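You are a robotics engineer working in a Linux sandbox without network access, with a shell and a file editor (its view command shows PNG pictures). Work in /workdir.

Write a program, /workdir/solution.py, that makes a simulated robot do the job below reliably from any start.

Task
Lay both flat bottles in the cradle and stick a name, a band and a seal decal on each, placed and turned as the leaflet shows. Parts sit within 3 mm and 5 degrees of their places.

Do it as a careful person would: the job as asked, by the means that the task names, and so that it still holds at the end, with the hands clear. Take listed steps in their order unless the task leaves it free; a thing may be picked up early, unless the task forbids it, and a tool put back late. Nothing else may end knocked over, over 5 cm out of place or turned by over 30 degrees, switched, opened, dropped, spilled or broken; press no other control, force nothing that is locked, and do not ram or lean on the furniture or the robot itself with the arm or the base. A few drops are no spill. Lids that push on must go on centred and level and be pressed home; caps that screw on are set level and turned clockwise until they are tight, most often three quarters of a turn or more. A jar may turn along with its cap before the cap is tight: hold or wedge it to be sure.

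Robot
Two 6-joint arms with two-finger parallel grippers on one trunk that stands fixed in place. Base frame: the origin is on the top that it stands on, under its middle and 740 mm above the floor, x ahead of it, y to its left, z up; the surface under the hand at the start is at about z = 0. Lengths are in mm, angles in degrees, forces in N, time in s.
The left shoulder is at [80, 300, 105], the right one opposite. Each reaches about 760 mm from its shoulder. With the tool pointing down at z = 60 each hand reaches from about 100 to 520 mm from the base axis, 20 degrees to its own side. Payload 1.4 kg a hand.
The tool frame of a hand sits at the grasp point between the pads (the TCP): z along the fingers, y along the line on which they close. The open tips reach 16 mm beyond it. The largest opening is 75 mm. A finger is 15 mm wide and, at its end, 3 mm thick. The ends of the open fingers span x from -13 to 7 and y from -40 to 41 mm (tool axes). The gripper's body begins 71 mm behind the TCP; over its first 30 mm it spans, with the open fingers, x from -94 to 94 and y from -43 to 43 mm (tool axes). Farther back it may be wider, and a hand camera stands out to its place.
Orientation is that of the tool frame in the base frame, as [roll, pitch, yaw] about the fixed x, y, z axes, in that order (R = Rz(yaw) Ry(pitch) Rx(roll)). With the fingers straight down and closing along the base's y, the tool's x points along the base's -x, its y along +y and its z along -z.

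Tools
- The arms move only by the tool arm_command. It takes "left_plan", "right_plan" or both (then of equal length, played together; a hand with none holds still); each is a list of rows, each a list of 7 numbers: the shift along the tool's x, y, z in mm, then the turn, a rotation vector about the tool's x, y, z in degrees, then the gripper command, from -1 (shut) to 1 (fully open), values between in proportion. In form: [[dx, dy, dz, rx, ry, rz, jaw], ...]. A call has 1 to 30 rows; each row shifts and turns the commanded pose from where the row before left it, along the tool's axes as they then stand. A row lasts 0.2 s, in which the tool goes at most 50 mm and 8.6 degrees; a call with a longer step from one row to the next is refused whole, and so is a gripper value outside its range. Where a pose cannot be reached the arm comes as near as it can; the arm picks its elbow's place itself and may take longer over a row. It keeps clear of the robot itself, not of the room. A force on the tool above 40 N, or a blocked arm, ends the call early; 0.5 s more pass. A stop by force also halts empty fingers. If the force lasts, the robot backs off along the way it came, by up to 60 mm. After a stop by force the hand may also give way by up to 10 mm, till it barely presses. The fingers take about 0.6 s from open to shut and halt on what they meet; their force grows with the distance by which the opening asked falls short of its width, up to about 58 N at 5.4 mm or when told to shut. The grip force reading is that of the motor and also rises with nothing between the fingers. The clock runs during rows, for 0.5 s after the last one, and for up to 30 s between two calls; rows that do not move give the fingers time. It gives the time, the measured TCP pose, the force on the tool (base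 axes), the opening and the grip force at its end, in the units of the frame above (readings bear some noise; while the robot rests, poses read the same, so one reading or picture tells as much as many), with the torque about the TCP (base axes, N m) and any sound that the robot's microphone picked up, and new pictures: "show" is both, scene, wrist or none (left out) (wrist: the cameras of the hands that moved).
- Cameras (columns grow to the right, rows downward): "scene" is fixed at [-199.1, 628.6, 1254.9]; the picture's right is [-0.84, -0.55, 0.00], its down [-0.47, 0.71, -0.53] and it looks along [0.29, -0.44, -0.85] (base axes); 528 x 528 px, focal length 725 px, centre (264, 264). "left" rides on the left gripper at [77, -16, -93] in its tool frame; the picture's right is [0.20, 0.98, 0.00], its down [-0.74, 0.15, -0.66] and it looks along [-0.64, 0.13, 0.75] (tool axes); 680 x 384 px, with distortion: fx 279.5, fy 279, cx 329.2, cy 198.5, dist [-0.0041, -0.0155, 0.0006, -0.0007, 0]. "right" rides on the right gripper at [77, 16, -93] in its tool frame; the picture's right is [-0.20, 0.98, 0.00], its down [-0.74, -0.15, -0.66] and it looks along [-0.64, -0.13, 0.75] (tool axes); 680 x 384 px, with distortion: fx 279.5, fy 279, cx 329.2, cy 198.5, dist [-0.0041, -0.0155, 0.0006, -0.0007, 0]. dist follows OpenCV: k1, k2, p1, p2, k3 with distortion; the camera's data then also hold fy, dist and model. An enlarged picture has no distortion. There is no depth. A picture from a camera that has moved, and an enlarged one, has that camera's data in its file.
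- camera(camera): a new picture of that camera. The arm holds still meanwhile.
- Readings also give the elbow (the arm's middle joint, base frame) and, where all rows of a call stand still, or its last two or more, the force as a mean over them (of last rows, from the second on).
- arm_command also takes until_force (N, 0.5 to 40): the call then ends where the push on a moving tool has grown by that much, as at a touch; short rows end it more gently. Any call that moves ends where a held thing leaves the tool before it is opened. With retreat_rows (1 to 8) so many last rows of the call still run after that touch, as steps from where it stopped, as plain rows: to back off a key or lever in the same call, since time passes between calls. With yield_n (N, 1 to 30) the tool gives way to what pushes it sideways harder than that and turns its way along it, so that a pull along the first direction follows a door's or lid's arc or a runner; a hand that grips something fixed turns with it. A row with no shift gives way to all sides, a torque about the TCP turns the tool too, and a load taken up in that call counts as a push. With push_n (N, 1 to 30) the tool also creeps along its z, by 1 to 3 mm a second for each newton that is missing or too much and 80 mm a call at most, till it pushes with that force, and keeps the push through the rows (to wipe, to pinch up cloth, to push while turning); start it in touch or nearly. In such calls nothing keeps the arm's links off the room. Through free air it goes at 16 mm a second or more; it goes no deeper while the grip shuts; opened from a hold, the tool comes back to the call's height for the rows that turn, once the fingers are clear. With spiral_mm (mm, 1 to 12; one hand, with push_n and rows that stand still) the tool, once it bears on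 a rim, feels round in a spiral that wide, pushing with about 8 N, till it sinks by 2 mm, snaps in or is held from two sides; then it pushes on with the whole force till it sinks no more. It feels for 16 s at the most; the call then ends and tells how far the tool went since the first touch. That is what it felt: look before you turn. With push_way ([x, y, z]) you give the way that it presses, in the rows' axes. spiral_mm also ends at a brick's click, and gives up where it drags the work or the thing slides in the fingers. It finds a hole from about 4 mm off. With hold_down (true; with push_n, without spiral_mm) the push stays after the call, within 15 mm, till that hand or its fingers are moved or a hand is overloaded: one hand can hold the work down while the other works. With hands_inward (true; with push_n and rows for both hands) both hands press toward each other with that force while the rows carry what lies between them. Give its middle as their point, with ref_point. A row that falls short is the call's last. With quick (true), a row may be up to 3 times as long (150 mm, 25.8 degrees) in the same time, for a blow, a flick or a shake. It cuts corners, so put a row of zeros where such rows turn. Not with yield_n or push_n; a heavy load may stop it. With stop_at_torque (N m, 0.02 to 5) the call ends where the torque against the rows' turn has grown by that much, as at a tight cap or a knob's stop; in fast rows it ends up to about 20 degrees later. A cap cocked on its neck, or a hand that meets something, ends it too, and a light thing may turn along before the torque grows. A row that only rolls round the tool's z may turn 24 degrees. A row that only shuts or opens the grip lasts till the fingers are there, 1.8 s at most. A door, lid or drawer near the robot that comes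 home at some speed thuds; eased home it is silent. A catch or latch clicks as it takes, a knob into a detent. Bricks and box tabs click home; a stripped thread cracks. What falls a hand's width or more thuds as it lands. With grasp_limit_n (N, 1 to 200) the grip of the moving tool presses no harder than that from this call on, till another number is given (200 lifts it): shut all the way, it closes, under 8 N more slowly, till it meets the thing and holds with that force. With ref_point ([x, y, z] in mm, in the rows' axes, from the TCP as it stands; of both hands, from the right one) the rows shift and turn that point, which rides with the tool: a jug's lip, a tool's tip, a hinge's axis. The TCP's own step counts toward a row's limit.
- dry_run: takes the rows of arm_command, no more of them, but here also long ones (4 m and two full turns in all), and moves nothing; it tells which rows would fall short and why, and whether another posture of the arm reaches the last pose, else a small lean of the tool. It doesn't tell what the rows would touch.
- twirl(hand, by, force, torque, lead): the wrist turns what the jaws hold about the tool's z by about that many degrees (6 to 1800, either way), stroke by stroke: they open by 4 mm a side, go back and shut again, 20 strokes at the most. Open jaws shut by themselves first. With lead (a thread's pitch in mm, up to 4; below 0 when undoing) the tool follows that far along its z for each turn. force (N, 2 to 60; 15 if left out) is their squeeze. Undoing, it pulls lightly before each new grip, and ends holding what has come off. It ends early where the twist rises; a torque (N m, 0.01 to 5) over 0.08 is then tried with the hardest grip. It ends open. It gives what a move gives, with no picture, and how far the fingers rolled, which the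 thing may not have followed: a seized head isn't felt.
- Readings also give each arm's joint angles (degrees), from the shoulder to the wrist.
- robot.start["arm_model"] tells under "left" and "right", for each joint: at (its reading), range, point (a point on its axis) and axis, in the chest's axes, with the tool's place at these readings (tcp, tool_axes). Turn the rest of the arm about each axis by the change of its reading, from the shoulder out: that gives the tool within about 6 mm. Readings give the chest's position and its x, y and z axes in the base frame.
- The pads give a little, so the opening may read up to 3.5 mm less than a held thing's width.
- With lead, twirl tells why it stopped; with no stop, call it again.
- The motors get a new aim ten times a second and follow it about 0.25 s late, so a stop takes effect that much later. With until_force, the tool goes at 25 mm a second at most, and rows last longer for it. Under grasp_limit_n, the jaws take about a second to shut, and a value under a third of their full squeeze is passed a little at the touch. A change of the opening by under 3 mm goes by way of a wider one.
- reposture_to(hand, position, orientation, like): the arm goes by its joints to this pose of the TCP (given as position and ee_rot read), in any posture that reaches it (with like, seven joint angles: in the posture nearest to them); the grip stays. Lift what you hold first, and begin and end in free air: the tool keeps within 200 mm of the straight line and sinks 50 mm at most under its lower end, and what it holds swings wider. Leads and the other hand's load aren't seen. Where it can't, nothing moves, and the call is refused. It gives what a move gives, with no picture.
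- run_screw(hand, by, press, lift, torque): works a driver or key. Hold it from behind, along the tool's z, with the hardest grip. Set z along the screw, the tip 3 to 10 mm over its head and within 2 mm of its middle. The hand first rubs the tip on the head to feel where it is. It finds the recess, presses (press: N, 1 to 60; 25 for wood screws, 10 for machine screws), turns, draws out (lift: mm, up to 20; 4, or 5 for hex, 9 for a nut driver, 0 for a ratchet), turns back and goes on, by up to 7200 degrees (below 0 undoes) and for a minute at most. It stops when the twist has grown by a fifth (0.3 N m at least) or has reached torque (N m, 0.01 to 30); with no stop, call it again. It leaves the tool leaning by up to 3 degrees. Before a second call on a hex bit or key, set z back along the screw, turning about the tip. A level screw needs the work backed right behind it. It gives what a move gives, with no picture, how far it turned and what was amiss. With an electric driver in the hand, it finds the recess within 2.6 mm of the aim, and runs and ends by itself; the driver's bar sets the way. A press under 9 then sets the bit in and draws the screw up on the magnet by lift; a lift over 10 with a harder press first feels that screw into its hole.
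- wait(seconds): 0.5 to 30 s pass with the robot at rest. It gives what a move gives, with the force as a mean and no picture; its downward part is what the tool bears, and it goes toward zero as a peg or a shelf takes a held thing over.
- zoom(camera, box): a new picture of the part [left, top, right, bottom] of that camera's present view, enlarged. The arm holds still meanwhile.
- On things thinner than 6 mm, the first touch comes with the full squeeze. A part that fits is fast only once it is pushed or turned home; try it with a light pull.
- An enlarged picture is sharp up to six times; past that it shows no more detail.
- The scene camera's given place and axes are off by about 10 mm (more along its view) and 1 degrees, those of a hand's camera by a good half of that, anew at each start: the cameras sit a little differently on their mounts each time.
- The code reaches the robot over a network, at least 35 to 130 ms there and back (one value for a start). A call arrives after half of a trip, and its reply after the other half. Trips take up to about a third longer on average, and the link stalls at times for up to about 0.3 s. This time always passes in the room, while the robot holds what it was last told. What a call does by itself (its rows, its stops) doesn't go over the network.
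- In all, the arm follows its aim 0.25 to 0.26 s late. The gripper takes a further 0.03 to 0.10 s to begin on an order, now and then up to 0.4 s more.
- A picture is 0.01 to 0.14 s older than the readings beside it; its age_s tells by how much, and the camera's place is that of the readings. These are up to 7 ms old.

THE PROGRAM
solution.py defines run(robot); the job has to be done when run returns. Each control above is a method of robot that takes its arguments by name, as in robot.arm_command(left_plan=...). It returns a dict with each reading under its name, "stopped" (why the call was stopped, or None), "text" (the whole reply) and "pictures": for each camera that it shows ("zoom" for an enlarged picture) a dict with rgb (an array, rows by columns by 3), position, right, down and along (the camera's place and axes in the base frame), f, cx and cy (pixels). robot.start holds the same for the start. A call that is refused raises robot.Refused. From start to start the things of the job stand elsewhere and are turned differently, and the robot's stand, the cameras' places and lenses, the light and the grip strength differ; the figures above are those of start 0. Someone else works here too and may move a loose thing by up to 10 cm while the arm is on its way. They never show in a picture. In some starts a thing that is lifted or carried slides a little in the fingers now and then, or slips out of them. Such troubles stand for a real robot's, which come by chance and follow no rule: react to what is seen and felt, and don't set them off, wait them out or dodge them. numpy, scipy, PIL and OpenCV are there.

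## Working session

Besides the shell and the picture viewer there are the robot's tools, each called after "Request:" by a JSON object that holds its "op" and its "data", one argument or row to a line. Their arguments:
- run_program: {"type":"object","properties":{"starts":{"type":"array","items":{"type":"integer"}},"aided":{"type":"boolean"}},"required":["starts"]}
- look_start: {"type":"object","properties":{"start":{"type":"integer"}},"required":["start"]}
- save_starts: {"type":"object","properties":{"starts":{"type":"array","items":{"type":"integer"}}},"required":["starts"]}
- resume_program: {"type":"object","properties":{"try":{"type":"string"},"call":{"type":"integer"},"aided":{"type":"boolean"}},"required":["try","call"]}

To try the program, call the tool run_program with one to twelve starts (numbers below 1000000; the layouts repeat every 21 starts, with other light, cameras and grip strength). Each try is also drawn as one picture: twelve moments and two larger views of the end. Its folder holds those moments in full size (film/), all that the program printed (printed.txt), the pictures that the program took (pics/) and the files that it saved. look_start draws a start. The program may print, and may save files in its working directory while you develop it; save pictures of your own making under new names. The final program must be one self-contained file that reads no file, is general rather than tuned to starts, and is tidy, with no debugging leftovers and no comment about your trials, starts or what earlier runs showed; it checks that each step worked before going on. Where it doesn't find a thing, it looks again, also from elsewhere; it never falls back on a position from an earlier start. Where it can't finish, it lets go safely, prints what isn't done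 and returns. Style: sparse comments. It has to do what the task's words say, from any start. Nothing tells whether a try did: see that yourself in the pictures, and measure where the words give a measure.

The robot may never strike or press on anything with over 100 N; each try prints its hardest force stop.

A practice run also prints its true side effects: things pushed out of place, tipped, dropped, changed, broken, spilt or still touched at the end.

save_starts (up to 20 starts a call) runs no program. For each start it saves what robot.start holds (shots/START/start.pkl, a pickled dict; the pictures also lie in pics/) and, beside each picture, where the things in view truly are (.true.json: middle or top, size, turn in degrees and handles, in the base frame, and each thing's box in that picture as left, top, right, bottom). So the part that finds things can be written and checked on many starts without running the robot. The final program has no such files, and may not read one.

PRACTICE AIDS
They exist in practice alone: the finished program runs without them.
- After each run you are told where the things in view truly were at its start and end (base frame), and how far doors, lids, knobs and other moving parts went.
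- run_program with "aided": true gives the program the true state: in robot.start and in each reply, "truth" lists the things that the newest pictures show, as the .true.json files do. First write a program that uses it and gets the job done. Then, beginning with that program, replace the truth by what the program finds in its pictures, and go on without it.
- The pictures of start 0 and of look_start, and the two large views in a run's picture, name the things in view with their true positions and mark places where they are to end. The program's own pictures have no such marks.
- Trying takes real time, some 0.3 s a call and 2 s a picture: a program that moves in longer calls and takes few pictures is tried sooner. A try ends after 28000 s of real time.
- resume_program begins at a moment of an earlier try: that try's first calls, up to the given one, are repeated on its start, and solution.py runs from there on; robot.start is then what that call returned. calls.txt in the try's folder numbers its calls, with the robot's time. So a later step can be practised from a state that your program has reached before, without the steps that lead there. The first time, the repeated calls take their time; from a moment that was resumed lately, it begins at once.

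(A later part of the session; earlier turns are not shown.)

Request:
{"op": "run_program", "data": {
  "starts": [147,148,149,150,151,152,153,155,156,158,159,175]
}}

```text
start 147: the program ran to its end; ended at 1262 s after 722 calls; force stops 0; side effects: none; picture: runs/144_start147/film.png
truly, at the start (base frame, mm): flat red bottle middle [265.0, 335.0, 17.0], turned -60.0 degrees; band decal middle [239.0, 124.0, 75.0], turned 30.0 degrees; name decal middle [265.0, 91.0, 75.0], turned -60.0 degrees; blue seal decal middle [282.0, 49.0, 75.0], turned 30.0 degrees; flat red bottle middle [325.0, -428.0, 17.0], turned -90.0 degrees; band decal middle [217.0, -252.0, 75.0], turned -13.0 degrees; name decal middle [213.0, -293.0, 75.0], turned -103.0 degrees; green seal decal middle [197.0, -335.0, 75.0], turned -13.0 degrees; decal feeder middle [244.0, -303.0, 38.0], turned -103.0 degrees; decal squeegee middle [315.0, -60.0, 30.0], turned -90.0 degrees; leaflet middle [511.0, -38.0, 133.0], turned -97.0 degrees; decal feeder middle [294.0, 105.0, 38.0], turned -60.0 degrees; name decal carton middle [560.0, -390.0, 35.0], turned -87.0 degrees; seal decal carton middle [550.0, -565.0, 35.0], turned -95.0 degrees
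truly, at the end (base frame, mm): flat red bottle middle [167.0, 9.0, 43.0], turned -90.0 degrees; band decal middle [100.0, 9.0, 60.0], turned -90.0 degrees; name decal middle [146.0, 8.0, 60.0], turned -90.0 degrees; blue seal decal middle [197.0, 8.0, 60.0], turned -90.0 degrees; flat red bottle middle [167.0, -128.0, 43.0], turned -90.0 degrees; band decal middle [101.0, -129.0, 60.0], turned -90.0 degrees; name decal middle [147.0, -128.0, 60.0], turned -90.0 degrees; green seal decal middle [198.0, -128.0, 60.0], turned -89.0 degrees; seal decal carton middle [550.0, -565.0, 35.0], turned -95.0 degrees; decal feeder middle [238.0, -303.0, 38.0], turned -103.0 degrees; name decal carton middle [560.0, -390.0, 35.0], turned -87.0 degrees
256 TROUBLE slack pinch 0.5
353 TROUBLE slack pinch 0.5
448 TROUBLE slack pinch 0.5
Both bottles lie in the cradle with their three decals.
calls 722

start 148: the program ran to its end; ended at 1277 s after 752 calls; force stops 0; side effects: none; picture: runs/144_start148/film.png
truly, at the start (base frame, mm): flat red bottle middle [241.0, 342.0, 17.0], turned -62.0 degrees; band decal middle [232.0, 172.0, 75.0], turned 37.0 degrees; name decal middle [261.0, 143.0, 75.0], turned -53.0 degrees; blue seal decal middle [283.0, 103.0, 75.0], turned 37.0 degrees; flat red bottle middle [241.0, -416.0, 17.0], turned -57.0 degrees; band decal middle [291.0, -192.0, 75.0], turned -14.0 degrees; name decal middle [287.0, -233.0, 75.0], turned -104.0 degrees; green seal decal middle [270.0, -275.0, 75.0], turned -14.0 degrees; decal feeder middle [318.0, -244.0, 38.0], turned -104.0 degrees; decal feeder middle [289.0, 160.0, 38.0], turned -53.0 degrees; name decal carton middle [560.0, -340.0, 35.0], turned -87.0 degrees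; leaflet middle [496.0, 77.0, 133.0], turned -97.0 degrees; seal decal carton middle [550.0, -515.0, 35.0], turned -95.0 degrees; decal squeegee middle [315.0, -10.0, 30.0], turned -90.0 degrees
truly, at the end (base frame, mm): flat red bottle middle [167.0, 59.0, 43.0], turned -90.0 degrees; band decal middle [101.0, 59.0, 60.0], turned -90.0 degrees; name decal middle [145.0, 59.0, 60.0], turned -91.0 degrees; blue seal decal middle [198.0, 58.0, 60.0], turned -91.0 degrees; flat red bottle middle [168.0, -77.0, 43.0], turned -90.0 degrees; band decal middle [100.0, -78.0, 60.0], turned -90.0 degrees; name decal middle [147.0, -77.0, 60.0], turned -90.0 degrees; green seal decal middle [199.0, -77.0, 60.0], turned -90.0 degrees; seal decal carton middle [550.0, -515.0, 35.0], turned -95.0 degrees; decal feeder middle [317.0, -247.0, 38.0], turned -103.0 degrees; name decal carton middle [560.0, -340.0, 35.0], turned -87.0 degrees; decal feeder middle [289.0, 160.0, 38.0], turned -53.0 degrees; orange roller middle [295.0, -918.0, 20.0], turned 0.0 degrees
273 TROUBLE slack pinch 0.7
542 TROUBLE slack pinch 0.7
Both bottles lie in the cradle with their three decals.
calls 752

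start 149: the program ran to its end; ended at 1521 s after 923 calls; force stops 0; side effects: none; picture: runs/144_start149/film.png
truly, at the start (base frame, mm): flat red bottle middle [293.0, 352.0, 17.0], turned -77.0 degrees; band decal middle [187.0, 242.0, 75.0], turned -37.0 degrees; name decal middle [167.0, 205.0, 75.0], turned -127.0 degrees; blue seal decal middle [135.0, 173.0, 75.0], turned -37.0 degrees; flat red bottle middle [167.0, -470.0, 17.0], turned -74.0 degrees; band decal middle [208.0, -270.0, 75.0], turned 14.0 degrees; name decal middle [224.0, -308.0, 75.0], turned -76.0 degrees; green seal decal middle [229.0, -353.0, 75.0], turned 14.0 degrees; decal feeder middle [256.0, -303.0, 38.0], turned -76.0 degrees; name decal carton middle [560.0, -390.0, 35.0], turned -87.0 degrees; decal feeder middle [191.0, 183.0, 38.0], turned -127.0 degrees; leaflet middle [489.0, -57.0, 133.0], turned -86.0 degrees; decal squeegee middle [315.0, -60.0, 30.0], turned -90.0 degrees; seal decal carton middle [550.0, -565.0, 35.0], turned -95.0 degrees
truly, at the end (base frame, mm): flat red bottle middle [168.0, 9.0, 43.0], turned -90.0 degrees; band decal middle [101.0, 9.0, 60.0], turned -91.0 degrees; name decal middle [147.0, 9.0, 60.0], turned -90.0 degrees; blue seal decal middle [199.0, 9.0, 60.0], turned -90.0 degrees; flat red bottle middle [168.0, -128.0, 43.0], turned -90.0 degrees; band decal middle [101.0, -129.0, 60.0], turned -90.0 degrees; name decal middle [149.0, -128.0, 60.0], turned -90.0 degrees; green seal decal middle [197.0, -129.0, 60.0], turned -90.0 degrees; seal decal carton middle [550.0, -565.0, 35.0], turned -95.0 degrees; decal feeder middle [258.0, -301.0, 38.0], turned -77.0 degrees; name decal carton middle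 [560.0, -390.0, 35.0], turned -87.0 degrees; decal feeder middle [190.0, 185.0, 38.0], turned -127.0 degrees
103 TROUBLE the bottle isn't where it was
103 TROUBLE the bottle isn't where it was
253 TROUBLE slack pinch 0.5
334 TROUBLE slack pinch 0.9
Both bottles lie in the cradle with their three decals.
calls 923

start 150: the program ran to its end; ended at 1534 s after 922 calls; force stops 0; side effects: none; picture: runs/144_start150/film.png
truly, at the start (base frame, mm): flat red bottle middle [280.0, 294.0, 17.0], turned -98.0 degrees; band decal middle [129.0, 201.0, 75.0], turned 9.0 degrees; name decal middle [142.0, 161.0, 75.0], turned -81.0 degrees; blue seal decal middle [143.0, 116.0, 75.0], turned 9.0 degrees; flat red bottle middle [299.0, -386.0, 17.0], turned -103.0 degrees; band decal middle [274.0, -153.0, 75.0], turned -24.0 degrees; name decal middle [263.0, -193.0, 75.0], turned -114.0 degrees; green seal decal middle [239.0, -231.0, 75.0], turned -24.0 degrees; decal feeder middle [291.0, -209.0, 38.0], turned -114.0 degrees; name decal carton middle [560.0, -390.0, 35.0], turned -87.0 degrees; decal feeder middle [174.0, 163.0, 38.0], turned -81.0 degrees; decal squeegee middle [315.0, -60.0, 30.0], turned -90.0 degrees; leaflet middle [502.0, -46.0, 133.0], turned -86.0 degrees; seal decal carton middle [550.0, -565.0, 35.0], turned -95.0 degrees
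truly, at the end (base frame, mm): flat red bottle middle [168.0, 9.0, 43.0], turned -90.0 degrees; band decal middle [100.0, 8.0, 60.0], turned -90.0 degrees; name decal middle [148.0, 9.0, 60.0], turned -90.0 degrees; blue seal decal middle [198.0, 9.0, 60.0], turned -91.0 degrees; flat red bottle middle [167.0, -127.0, 43.0], turned -90.0 degrees; band decal middle [99.0, -128.0, 60.0], turned -90.0 degrees; name decal middle [147.0, -129.0, 60.0], turned -90.0 degrees; green seal decal middle [198.0, -129.0, 60.0], turned -90.0 degrees; seal decal carton middle [550.0, -565.0, 35.0], turned -95.0 degrees; name decal carton middle [560.0, -390.0, 35.0], turned -87.0 degrees; decal feeder middle [289.0, -203.0, 38.0], turned -115.0 degrees; decal feeder middle [195.0, 167.0, 38.0], turned -97.0 degrees
52 TROUBLE the bottle isn't where it was
52 TROUBLE the bottle isn't where it was
225 TROUBLE the feeder doesn't slide
341 TROUBLE slack pinch 0.5
592 TROUBLE slack pinch 0.4
696 TROUBLE slack pinch 0.4
780 TROUBLE slack pinch 0.4
864 TROUBLE the feeder doesn't slide
Both bottles lie in the cradle with their three decals.
calls 922

start 151: the program ran to its end; ended at 1371 s after 817 calls; force stops 0; side effects: none; picture: runs/144_start151/film.png
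truly, at the start (base frame, mm): flat red bottle middle [314.0, 345.0, 17.0], turned -78.0 degrees; band decal middle [194.0, 223.0, 75.0], turned -4.0 degrees; name decal middle [197.0, 182.0, 75.0], turned -94.0 degrees; blue seal decal middle [187.0, 138.0, 75.0], turned -4.0 degrees; flat red bottle middle [270.0, -455.0, 17.0], turned -71.0 degrees; band decal middle [266.0, -183.0, 75.0], turned -7.0 degrees; name decal middle [267.0, -225.0, 75.0], turned -97.0 degrees; green seal decal middle [255.0, -269.0, 75.0], turned -7.0 degrees; decal feeder middle [299.0, -232.0, 38.0], turned -97.0 degrees; name decal carton middle [560.0, -390.0, 35.0], turned -87.0 degrees; decal feeder middle [229.0, 176.0, 38.0], turned -94.0 degrees; leaflet middle [512.0, -58.0, 133.0], turned -87.0 degrees; decal squeegee middle [315.0, -60.0, 30.0], turned -90.0 degrees; seal decal carton middle [550.0, -565.0, 35.0], turned -95.0 degrees
truly, at the end (base frame, mm): flat red bottle middle [167.0, 9.0, 43.0], turned -90.0 degrees; band decal middle [101.0, 9.0, 60.0], turned -90.0 degrees; name decal middle [146.0, 9.0, 60.0], turned -91.0 degrees; blue seal decal middle [197.0, 9.0, 60.0], turned -90.0 degrees; flat red bottle middle [169.0, -127.0, 43.0], turned -90.0 degrees; band decal middle [102.0, -128.0, 60.0], turned -91.0 degrees; name decal middle [148.0, -127.0, 60.0], turned -90.0 degrees; green seal decal middle [199.0, -127.0, 60.0], turned -90.0 degrees; seal decal carton middle [550.0, -565.0, 35.0], turned -95.0 degrees; name decal carton middle [560.0, -390.0, 35.0], turned -87.0 degrees; decal feeder middle [299.0, -229.0, 38.0], turned -98.0 degrees; decal feeder middle [225.0, 179.0, 38.0], turned -95.0 degrees
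Both bottles lie in the cradle with their three decals.
calls 817

start 152: the program ran to its end; ended at 1245 s after 725 calls; force stops 0; side effects: none; picture: runs/144_start152/film.png
truly, at the start (base frame, mm): flat red bottle middle [250.0, 411.0, 17.0], turned -102.0 degrees; band decal middle [253.0, 213.0, 75.0], turned 6.0 degrees; name decal middle [263.0, 173.0, 75.0], turned -84.0 degrees; blue seal decal middle [262.0, 128.0, 75.0], turned 6.0 degrees; flat red bottle middle [214.0, -400.0, 17.0], turned -76.0 degrees; band decal middle [170.0, -208.0, 75.0], turned 3.0 degrees; name decal middle [178.0, -248.0, 75.0], turned -87.0 degrees; decal feeder middle [296.0, 174.0, 38.0], turned -84.0 degrees; name decal carton middle [560.0, -340.0, 35.0], turned -87.0 degrees; decal feeder middle [211.0, -250.0, 38.0], turned -87.0 degrees; leaflet middle [508.0, 80.0, 133.0], turned -96.0 degrees; seal decal carton middle [550.0, -515.0, 35.0], turned -95.0 degrees; decal squeegee middle [315.0, -10.0, 30.0], turned -90.0 degrees
truly, at the end (base frame, mm): flat red bottle middle [168.0, 58.0, 43.0], turned -90.0 degrees; band decal middle [100.0, 59.0, 60.0], turned -90.0 degrees; name decal middle [147.0, 58.0, 60.0], turned -90.0 degrees; blue seal decal middle [198.0, 58.0, 60.0], turned -91.0 degrees; flat red bottle middle [169.0, -77.0, 43.0], turned -90.0 degrees; band decal middle [102.0, -77.0, 60.0], turned -91.0 degrees; name decal middle [147.0, -77.0, 60.0], turned -90.0 degrees; green seal decal middle [199.0, -78.0, 60.0], turned -90.0 degrees; seal decal carton middle [550.0, -515.0, 35.0], turned -95.0 degrees; name decal carton middle [560.0, -340.0, 35.0], turned -87.0 degrees; decal feeder middle [213.0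, -254.0, 38.0], turned -88.0 degrees; decal feeder middle [296.0, 174.0, 38.0], turned -84.0 degrees; orange roller middle [295.0, -918.0, 20.0], turned 0.0 degrees
429 TROUBLE slack pinch 0.7
Both bottles lie in the cradle with their three decals.
calls 725

start 153: the program ran to its end; ended at 1321 s after 788 calls; force stops 0; side effects: none; picture: runs/144_start153/film.png
truly, at the start (base frame, mm): flat red bottle middle [137.0, 461.0, 17.0], turned -76.0 degrees; band decal middle [273.0, 319.0, 75.0], turned -16.0 degrees; name decal middle [267.0, 278.0, 75.0], turned -106.0 degrees; blue seal decal middle [249.0, 236.0, 75.0], turned -16.0 degrees; flat red bottle middle [302.0, -356.0, 17.0], turned -75.0 degrees; band decal middle [211.0, -155.0, 75.0], turned 5.0 degrees; name decal middle [221.0, -196.0, 75.0], turned -85.0 degrees; green seal decal middle [219.0, -241.0, 75.0], turned 5.0 degrees; decal feeder middle [297.0, 266.0, 38.0], turned -106.0 degrees; name decal carton middle [560.0, -290.0, 35.0], turned -87.0 degrees; leaflet middle [504.0, 72.0, 133.0], turned -85.0 degrees; decal feeder middle [253.0, -196.0, 38.0], turned -85.0 degrees; decal squeegee middle [315.0, 40.0, 30.0], turned -90.0 degrees; seal decal carton middle [550.0, -465.0, 35.0], turned -95.0 degrees
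truly, at the end (base frame, mm): flat red bottle middle [167.0, 109.0, 43.0], turned -90.0 degrees; band decal middle [101.0, 108.0, 60.0], turned -91.0 degrees; name decal middle [147.0, 109.0, 60.0], turned -90.0 degrees; blue seal decal middle [198.0, 109.0, 60.0], turned -91.0 degrees; flat red bottle middle [167.0, -27.0, 43.0], turned -90.0 degrees; band decal middle [100.0, -27.0, 60.0], turned -91.0 degrees; name decal middle [147.0, -27.0, 60.0], turned -90.0 degrees; green seal decal middle [198.0, -27.0, 60.0], turned -89.0 degrees; seal decal carton middle [550.0, -465.0, 35.0], turned -95.0 degrees; decal feeder middle [298.0, 266.0, 38.0], turned -106.0 degrees; name decal carton middle [560.0, -290.0, 35.0], turned -87.0 degrees; decal feeder middle [249.0, -193.0, 38.0], turned -84.0 degrees; orange roller middle [295.0, -868.0, 20.0], turned 0.0 degrees; heel stop middle [165.0, -855.0, 39.0], turned -94.0 degrees
201 TROUBLE ('name', 'left') the decal stayed on the feeder
412 TROUBLE slack pinch 0.3
Both bottles lie in the cradle with their three decals.
calls 788

start 155: the program ran to its end; ended at 854 s after 505 calls; force stops 0; side effects: none; picture: runs/144_start155/film.png
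truly, at the start (base frame, mm): flat red bottle middle [241.0, 347.0, 17.0], turned -65.0 degrees; band decal middle [231.0, 229.0, 75.0], turned 11.0 degrees; name decal middle [244.0, 190.0, 75.0], turned -79.0 degrees; blue seal decal middle [246.0, 145.0, 75.0], turned 11.0 degrees; flat red bottle middle [356.0, -270.0, 17.0], turned -64.0 degrees; band decal middle [117.0, -165.0, 75.0], turned 1.0 degrees; name decal middle [123.0, -206.0, 75.0], turned -89.0 degrees; green seal decal middle [118.0, -251.0, 75.0], turned 1.0 degrees; decal feeder middle [277.0, 193.0, 38.0], turned -79.0 degrees; name decal carton middle [560.0, -290.0, 35.0], turned -87.0 degrees; seal decal carton middle [550.0, -465.0, 35.0], turned -95.0 degrees; decal feeder middle [156.0, -208.0, 38.0], turned -89.0 degrees; decal squeegee middle [315.0, 40.0, 30.0], turned -90.0 degrees; leaflet middle [448.0, 37.0, 133.0], turned -89.0 degrees
truly, at the end (base frame, mm): flat red bottle middle [168.0, 109.0, 43.0], turned -90.0 degrees; band decal middle [101.0, 109.0, 60.0], turned -90.0 degrees; name decal middle [148.0, 109.0, 60.0], turned -91.0 degrees; blue seal decal middle [199.0, 109.0, 60.0], turned -90.0 degrees; flat red bottle middle [391.0, -334.0, 17.0], turned -68.0 degrees; band decal middle [117.0, -165.0, 75.0], turned 1.0 degrees; name decal middle [123.0, -206.0, 75.0], turned -89.0 degrees; green seal decal middle [118.0, -251.0, 75.0], turned 1.0 degrees; seal decal carton middle [550.0, -465.0, 35.0], turned -95.0 degrees; decal feeder middle [283.0, 193.0, 38.0], turned -78.0 degrees; orange roller middle [295.0, -868.0, 20.0], turned 0.0 degrees; name decal carton middle [560.0, -290.0, 35.0], turned -87.0 degrees; decal feeder middle [156.0, -208.0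, 38.0], turned -89.0 degrees; heel stop middle [165.0, -855.0, 39.0], turned -94.0 degrees; orange roller middle [295.0, -926.0, 20.0], turned 0.0 degrees
98 TROUBLE the bottle isn't where it was
98 TROUBLE the bottle isn't where it was
101 TROUBLE no grasp fits
103 TROUBLE no grasp fits
105 TROUBLE no grasp fits
107 TROUBLE no grasp fits
109 TROUBLE no grasp fits
111 TROUBLE no grasp fits
Trouble with the right bottle: it won't lie in the cradle
162 TROUBLE slack pinch 0.5
166 TROUBLE ('name', 'left') the decal stayed on the feeder
281 TROUBLE slack pinch 0.8
Not done: the right bottle isn't seated in the cradle; the right name isn't in its place; the right band isn't in its place; the right seal isn't in its place.
calls 505

start 156: the program ran to its end; ended at 1681 s after 953 calls; force stops 0; side effects: none; picture: runs/144_start156/film.png
truly, at the start (base frame, mm): flat red bottle middle [248.0, 301.0, 17.0], turned -88.0 degrees; band decal middle [121.0, 226.0, 75.0], turned -2.0 degrees; name decal middle [125.0, 185.0, 75.0], turned -92.0 degrees; blue seal decal middle [118.0, 140.0, 75.0], turned -2.0 degrees; flat red bottle middle [318.0, -441.0, 17.0], turned -92.0 degrees; band decal middle [278.0, -254.0, 75.0], turned -17.0 degrees; name decal middle [272.0, -295.0, 75.0], turned -107.0 degrees; green seal decal middle [253.0, -336.0, 75.0], turned -17.0 degrees; decal feeder middle [302.0, -307.0, 38.0], turned -107.0 degrees; name decal carton middle [560.0, -390.0, 35.0], turned -87.0 degrees; decal squeegee middle [315.0, -60.0, 30.0], turned -90.0 degrees; decal feeder middle [158.0, 181.0, 38.0], turned -92.0 degrees; leaflet middle [530.0, -30.0, 133.0], turned -88.0 degrees; seal decal carton middle [550.0, -565.0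, 35.0], turned -95.0 degrees
truly, at the end (base frame, mm): flat red bottle middle [169.0, 9.0, 43.0], turned -90.0 degrees; band decal middle [102.0, 8.0, 60.0], turned -90.0 degrees; name decal middle [149.0, 9.0, 60.0], turned -90.0 degrees; blue seal decal middle [198.0, 8.0, 60.0], turned -91.0 degrees; flat red bottle middle [168.0, -127.0, 43.0], turned -90.0 degrees; band decal middle [99.0, -127.0, 60.0], turned -90.0 degrees; name decal middle [148.0, -128.0, 60.0], turned -90.0 degrees; green seal decal middle [197.0, -127.0, 60.0], turned -90.0 degrees; decal feeder middle [303.0, -309.0, 38.0], turned -107.0 degrees; seal decal carton middle [550.0, -565.0, 35.0], turned -95.0 degrees; name decal carton middle [560.0, -390.0, 35.0], turned -87.0 degrees; decal feeder middle [183.0, 172.0, 38.0], turned -108.0 degrees
426 TROUBLE slack pinch 0.7
608 TROUBLE slack pinch 0.3
791 TROUBLE slack pinch 0.3
887 TROUBLE the feeder doesn't slide
Both bottles lie in the cradle with their three decals.
calls 953

start 158: the program ran to its end; ended at 1662 s after 950 calls; force stops 0; side effects: none; picture: runs/144_start158/film.png
truly, at the start (base frame, mm): flat red bottle middle [135.0, 467.0, 17.0], turned -93.0 degrees; band decal middle [240.0, 317.0, 75.0], turned 17.0 degrees; name decal middle [257.0, 280.0, 75.0], turned -73.0 degrees; blue seal decal middle [265.0, 235.0, 75.0], turned 17.0 degrees; flat red bottle middle [297.0, -353.0, 17.0], turned -57.0 degrees; band decal middle [163.0, -134.0, 75.0], turned -9.0 degrees; name decal middle [163.0, -175.0, 75.0], turned -99.0 degrees; green seal decal middle [149.0, -219.0, 75.0], turned -9.0 degrees; decal feeder middle [289.0, 286.0, 38.0], turned -73.0 degrees; name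 decal carton middle [560.0, -290.0, 35.0], turned -87.0 degrees; decal feeder middle [194.0, -183.0, 38.0], turned -99.0 degrees; seal decal carton middle [550.0, -465.0, 35.0], turned -95.0 degrees; decal squeegee middle [315.0, 40.0, 30.0], turned -90.0 degrees; leaflet middle [488.0, 77.0, 133.0], turned -86.0 degrees
truly, at the end (base frame, mm): flat red bottle middle [167.0, 109.0, 43.0], turned -90.0 degrees; band decal middle [101.0, 109.0, 60.0], turned -91.0 degrees; name decal middle [148.0, 110.0, 60.0], turned -90.0 degrees; blue seal decal middle [198.0, 108.0, 60.0], turned -91.0 degrees; flat red bottle middle [168.0, -27.0, 43.0], turned -90.0 degrees; band decal middle [101.0, -26.0, 60.0], turned -90.0 degrees; name decal middle [147.0, -26.0, 60.0], turned -91.0 degrees; green seal decal middle [199.0, -28.0, 60.0], turned -91.0 degrees; seal decal carton middle [550.0, -465.0, 35.0], turned -95.0 degrees; decal feeder middle [290.0, 287.0, 38.0], turned -72.0 degrees; name decal carton middle [560.0, -290.0, 35.0], turned -87.0 degrees; decal feeder middle [203.0, -186.0, 38.0], turned -90.0 degrees; orange roller middle [295.0, -868.0, 20.0], turned 0.0 degrees; heel stop middle [165.0, -855.0, 39.0], turned -94.0 degrees
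92 TROUBLE the bottle isn't where it was
92 TROUBLE the bottle isn't where it was
225 TROUBLE the feeder doesn't slide
250 TROUBLE the feeder doesn't slide
279 TROUBLE the feeder doesn't slide
625 TROUBLE slack pinch 0.6
709 TROUBLE slack pinch 0.3
920 TROUBLE the feeder doesn't slide
Both bottles lie in the cradle with their three decals.
calls 950

start 159: the program ran to its end; ended at 1340 s after 774 calls; force stops 0; side effects: none; picture: runs/144_start159/film.png
truly, at the start (base frame, mm): flat red bottle middle [271.0, 341.0, 17.0], turned -68.0 degrees; band decal middle [255.0, 206.0, 75.0], turned 18.0 degrees; name decal middle [273.0, 169.0, 75.0], turned -72.0 degrees; blue seal decal middle [282.0, 124.0, 75.0], turned 18.0 degrees; flat red bottle middle [115.0, -485.0, 17.0], turned -79.0 degrees; band decal middle [268.0, -185.0, 75.0], turned 9.0 degrees; name decal middle [281.0, -224.0, 75.0], turned -81.0 degrees; green seal decal middle [282.0, -270.0, 75.0], turned 9.0 degrees; decal feeder middle [313.0, -222.0, 38.0], turned -81.0 degrees; decal feeder middle [305.0, 176.0, 38.0], turned -72.0 degrees; name decal carton middle [560.0, -390.0, 35.0], turned -87.0 degrees; decal squeegee middle [315.0, -60.0, 30.0], turned -90.0 degrees; leaflet middle [530.0, -24.0, 133.0], turned -89.0 degrees; seal decal carton middle [550.0, -565.0, 35.0], turned -95.0 degrees
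truly, at the end (base frame, mm): flat red bottle middle [167.0, 9.0, 43.0], turned -90.0 degrees; band decal middle [100.0, 10.0, 60.0], turned -89.0 degrees; name decal middle [145.0, 9.0, 60.0], turned -90.0 degrees; blue seal decal middle [198.0, 9.0, 60.0], turned -90.0 degrees; flat red bottle middle [167.0, -127.0, 43.0], turned -90.0 degrees; band decal middle [99.0, -128.0, 60.0], turned -90.0 degrees; name decal middle [147.0, -127.0, 60.0], turned -90.0 degrees; green seal decal middle [197.0, -127.0, 60.0], turned -90.0 degrees; seal decal carton middle [550.0, -565.0, 35.0], turned -95.0 degrees; name decal carton middle [560.0, -390.0, 35.0], turned -87.0 degrees; decal feeder middle [319.0, -219.0, 38.0], turned -83.0 degrees; decal feeder middle [305.0, 176.0, 38.0], turned -72.0 degrees
184 TROUBLE slack pinch 0.5
536 TROUBLE slack pinch 0.5
645 TROUBLE slack pinch 1.0
Both bottles lie in the cradle with their three decals.
calls 774

start 175: the program ran to its end; ended at 1452 s after 828 calls; force stops 0; side effects: none; picture: runs/144_start175/film.png
truly, at the start (base frame, mm): flat red bottle middle [345.0, 309.0, 17.0], turned -59.0 degrees; band decal middle [83.0, 162.0, 75.0], turned 35.0 degrees; name decal middle [112.0, 132.0, 75.0], turned -55.0 degrees; blue seal decal middle [133.0, 92.0, 75.0], turned 35.0 degrees; flat red bottle middle [247.0, -464.0, 17.0], turned -61.0 degrees; name decal middle [237.0, -305.0, 75.0], turned -53.0 degrees; green seal decal middle [259.0, -344.0, 75.0], turned 37.0 degrees; decal feeder middle [264.0, -287.0, 38.0], turned -53.0 degrees; name decal carton middle [560.0, -390.0, 35.0], turned -87.0 degrees; decal squeegee middle [315.0, -60.0, 30.0], turned -90.0 degrees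; decal feeder middle [140.0, 148.0, 38.0], turned -55.0 degrees; leaflet middle [485.0, -1.0, 133.0], turned -97.0 degrees; seal decal carton middle [550.0, -565.0, 35.0], turned -95.0 degrees
truly, at the end (base frame, mm): flat red bottle middle [168.0, 9.0, 43.0], turned -90.0 degrees; band decal middle [101.0, 9.0, 60.0], turned -90.0 degrees; name decal middle [148.0, 9.0, 60.0], turned -90.0 degrees; blue seal decal middle [147.0, 90.0, 87.0], turned -147.0 degrees; flat red bottle middle [168.0, -128.0, 43.0], turned -90.0 degrees; band decal middle [101.0, -127.0, 60.0], turned -90.0 degrees; name decal middle [146.0, -127.0, 60.0], turned -90.0 degrees; green seal decal middle [197.0, -128.0, 60.0], turned -90.0 degrees; seal decal carton middle [550.0, -565.0, 35.0], turned -95.0 degrees; decal feeder middle [264.0, -284.0, 38.0], turned -52.0 degrees; name decal carton middle [560.0, -390.0, 35.0], turned -87.0 degrees
608 TROUBLE ('seal', 'left') the decal was shoved along
632 TROUBLE slack pinch 0.6
637 TROUBLE ('seal', 'left') the decal doesn't come off
649 TROUBLE ('seal', 'left') the decal is no longer on its feeder
Trouble with the left seal: the decal is no longer on its feeder
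Not done: the left seal isn't in its place.
calls 828
```

```bash
cd /workdir; wc -l dev/*.py; cat dev/bottles.py
```

```text
    90 dev/arm0.py
   222 dev/belief.py
   128 dev/bottles.py
    41 dev/cam.py
   441 dev/decals.py
   131 dev/devtools.py
   100 dev/edge.py
   158 dev/eyes.py
   294 dev/feeders.py
   118 dev/kin.py
    19 dev/layouts.py
     6 dev/load.py
   215 dev/move.py
   309 dev/plan.py
    80 dev/prints.py
   246 dev/rig1.py
   140 dev/room.py
   144 dev/scout.py
   119 dev/things.py
  3001 total


# ---------------------------------------------------------------- the bottles

BOTTLE_BALLS = np.array([(x, y, 17, 19) for x in range(-72, 60, 22) for y in (-13, 13)] + [(75, 0, 17, 16)], float)


class Loader(Scout):
    """Lays the bottles in the cradle."""

    def seat_error(self, side):
        D = inv(self.seat(side)) @ self.belief.thing(("bottle", side))
        return np.r_[D[:3, 3], yaw_of(D)]

    def seated(self, side, slack=1.0):
        key = ("bottle", side)
        view = self.locate(key)
        if not self.belief.rest[key]:
            self.detect(view, key)  # only from near do the shoulders tell the neck from the heel
        note("seat error", side, self.seat_error(side))
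        return (np.abs(self.seat_error(side)) < np.array([2, 2, 1, 2]) * slack).all()

    def load(self, side, slack=0.9):
        """Brings a bottle to its seat; one that only lies too far forward in its bed is pushed home."""
        key, failed = ("bottle", side), []
        for attempt in range(7):
            try:
                if self.seated(side, slack + attempt / 15):
                    return True
                grasp, source = self.choose_grasp(key, self.seat(side), failed), self.belief.thing(key)
                bedded = (np.abs(self.seat_error(side) - (7, 0, 0, 0)) < (10, 3, 1, 3)).all()
                try:
                    self.take_bottle(key, grasp)
                    if not bedded:
                        self.carry(grasp.hand, lambda: self.seat(side), self.check_hold)
                    self.set_down(key, grasp.hand, self.seat(side))
                except Trouble as trouble:
                    note("TROUBLE", trouble)
                    failed.append(grasp)
                    if grasp.hand in self.holding and self.opening(grasp.hand) > 50:
                        self.carry(grasp.hand, lambda: source, lambda h: None)
                        self.set_down(key, grasp.hand, source)
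                    raise
            except Trouble as trouble:
                note("TROUBLE", trouble)
                self.free_hands()
        raise Trouble("it won't lie in the cradle")

    def take_bottle(self, key, grasp):
        h, held = grasp.hand, ("held", grasp.hand)

        def goal(z=0.0):
            return shifted(self.grasp_pose(self.belief.thing(key), grasp), z=z)

        self.park(OTHER[h])
        self.grip(h, 75)
        self.travel_to(h, goal(HOVER))
        for height in (HOVER, HOVER, 0):
            self.reach(h, goal(height), 6, 1.5, 3)
            if not self.confirm(self.shoot(h), key):
                raise Trouble("the bottle isn't where it was")
        if self.reach(h, goal(), 4, 1.5, 4) > 4:
            raise Trouble("the hand doesn't get down to the bottle")
        self.grip(h, 0, grasp_limit_n=200)
        if not 52 < self.opening(h) < 61:
            raise Trouble("the bottle wasn't grasped")
        seen, aimed = inv(self.tool(h)) @ self.belief.thing(key), inv(self.grasp_pose(np.eye(4), grasp))
        x, _, z = (inv(aimed) @ seen)[:3, 3]
        self.belief.rest[held] = aimed @ pose(None, (x, 0, z))
        self.belief.set(held, (1.5, 0.4, 1.5, 0.6, 1.5, 0.6))
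        self.belief.rest[key] = 0.0
        self.belief.forget(key)
        self.holding[h] = key, placed(self.belief.thing(held), BOTTLE_BALLS)

    def check_hold(self, h):
        """Looks where the bottle sits in the fingers, and where the hand is."""
        view, held = self.shoot(h), ("held", h)
        for slide in (0.5, 4, 10):
            if self.opening(h) < 50:
                break
            self.belief.loosen(held, (slide, 0.05, slide, 0.05, slide, 0.05))
            if held in self.update(view)[0]:
                note("held", self.belief.x[self.belief.at[held]])
                self.holding[h][1][:] = placed(self.belief.thing(held), BOTTLE_BALLS)
                return
        raise Trouble("the bottle isn't held as it should be")

    def carry(self, h, place, check):
        """Lifts the held bottle and brings it to just above a place."""
        def goal(x, z):
            return place() @ pose(None, (x, 0, z)) @ inv(self.belief.thing(("held", h)))

        if not self.glide(h, [shifted(self.tool(h), z=HOVER)], 8):
            raise Trouble("the bottle couldn't be lifted")
        check(h)
        self.travel_to(h, goal(3, HOVER))
        for x, z, tol in ((3, HOVER - 10, 2), (3, 22, 0.9), (1, 3, 0.9)):
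            check(h)
            self.reach(h, goal(x, z), 4, tol, 5)
        check(h)

    def set_down(self, key, h, place):
        """Lowers the held bottle, draws it back against the stop at its heel, and lets go."""
        B, held = self.belief, ("held", h)
        self.reach(h, place @ inv(B.thing(held)), 2, 0.8, 5)
        self.glide(h, [place @ pose(None, (-1.5, 0, 0)) @ inv(B.thing(held))], 1)
        T = self.tool(h) @ B.thing(held)
        self.grip(h, 75)
        del self.holding[h]
        B.forget(held)
        B.set(key, (1.5, 1.5, 1), (T[0, 3], T[1, 3], yaw_of(T)))
        B.rest[key] = float(place[2, 3])
        self.glide(h, [shifted(self.tool(h), z=HOVER)], 8)

    def free_hands(self):
        """Rises from wherever a step has failed; only a decal is kept hold of."""
        for h in SIDE:
            if h in self.holding and self.holding[h][0][0] == "bottle":
                self.grip(h, 75)
                del self.holding[h]
                self.belief.forget(("held", h))
            for _ in range(6):
                if self.space(h).clearances(self.q(h))[:2].min() > 15:
                    break
                try:
                    self.glide(h, [shifted(self.tool(h), z=12)], 6)
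                except Trouble:
                    break
```

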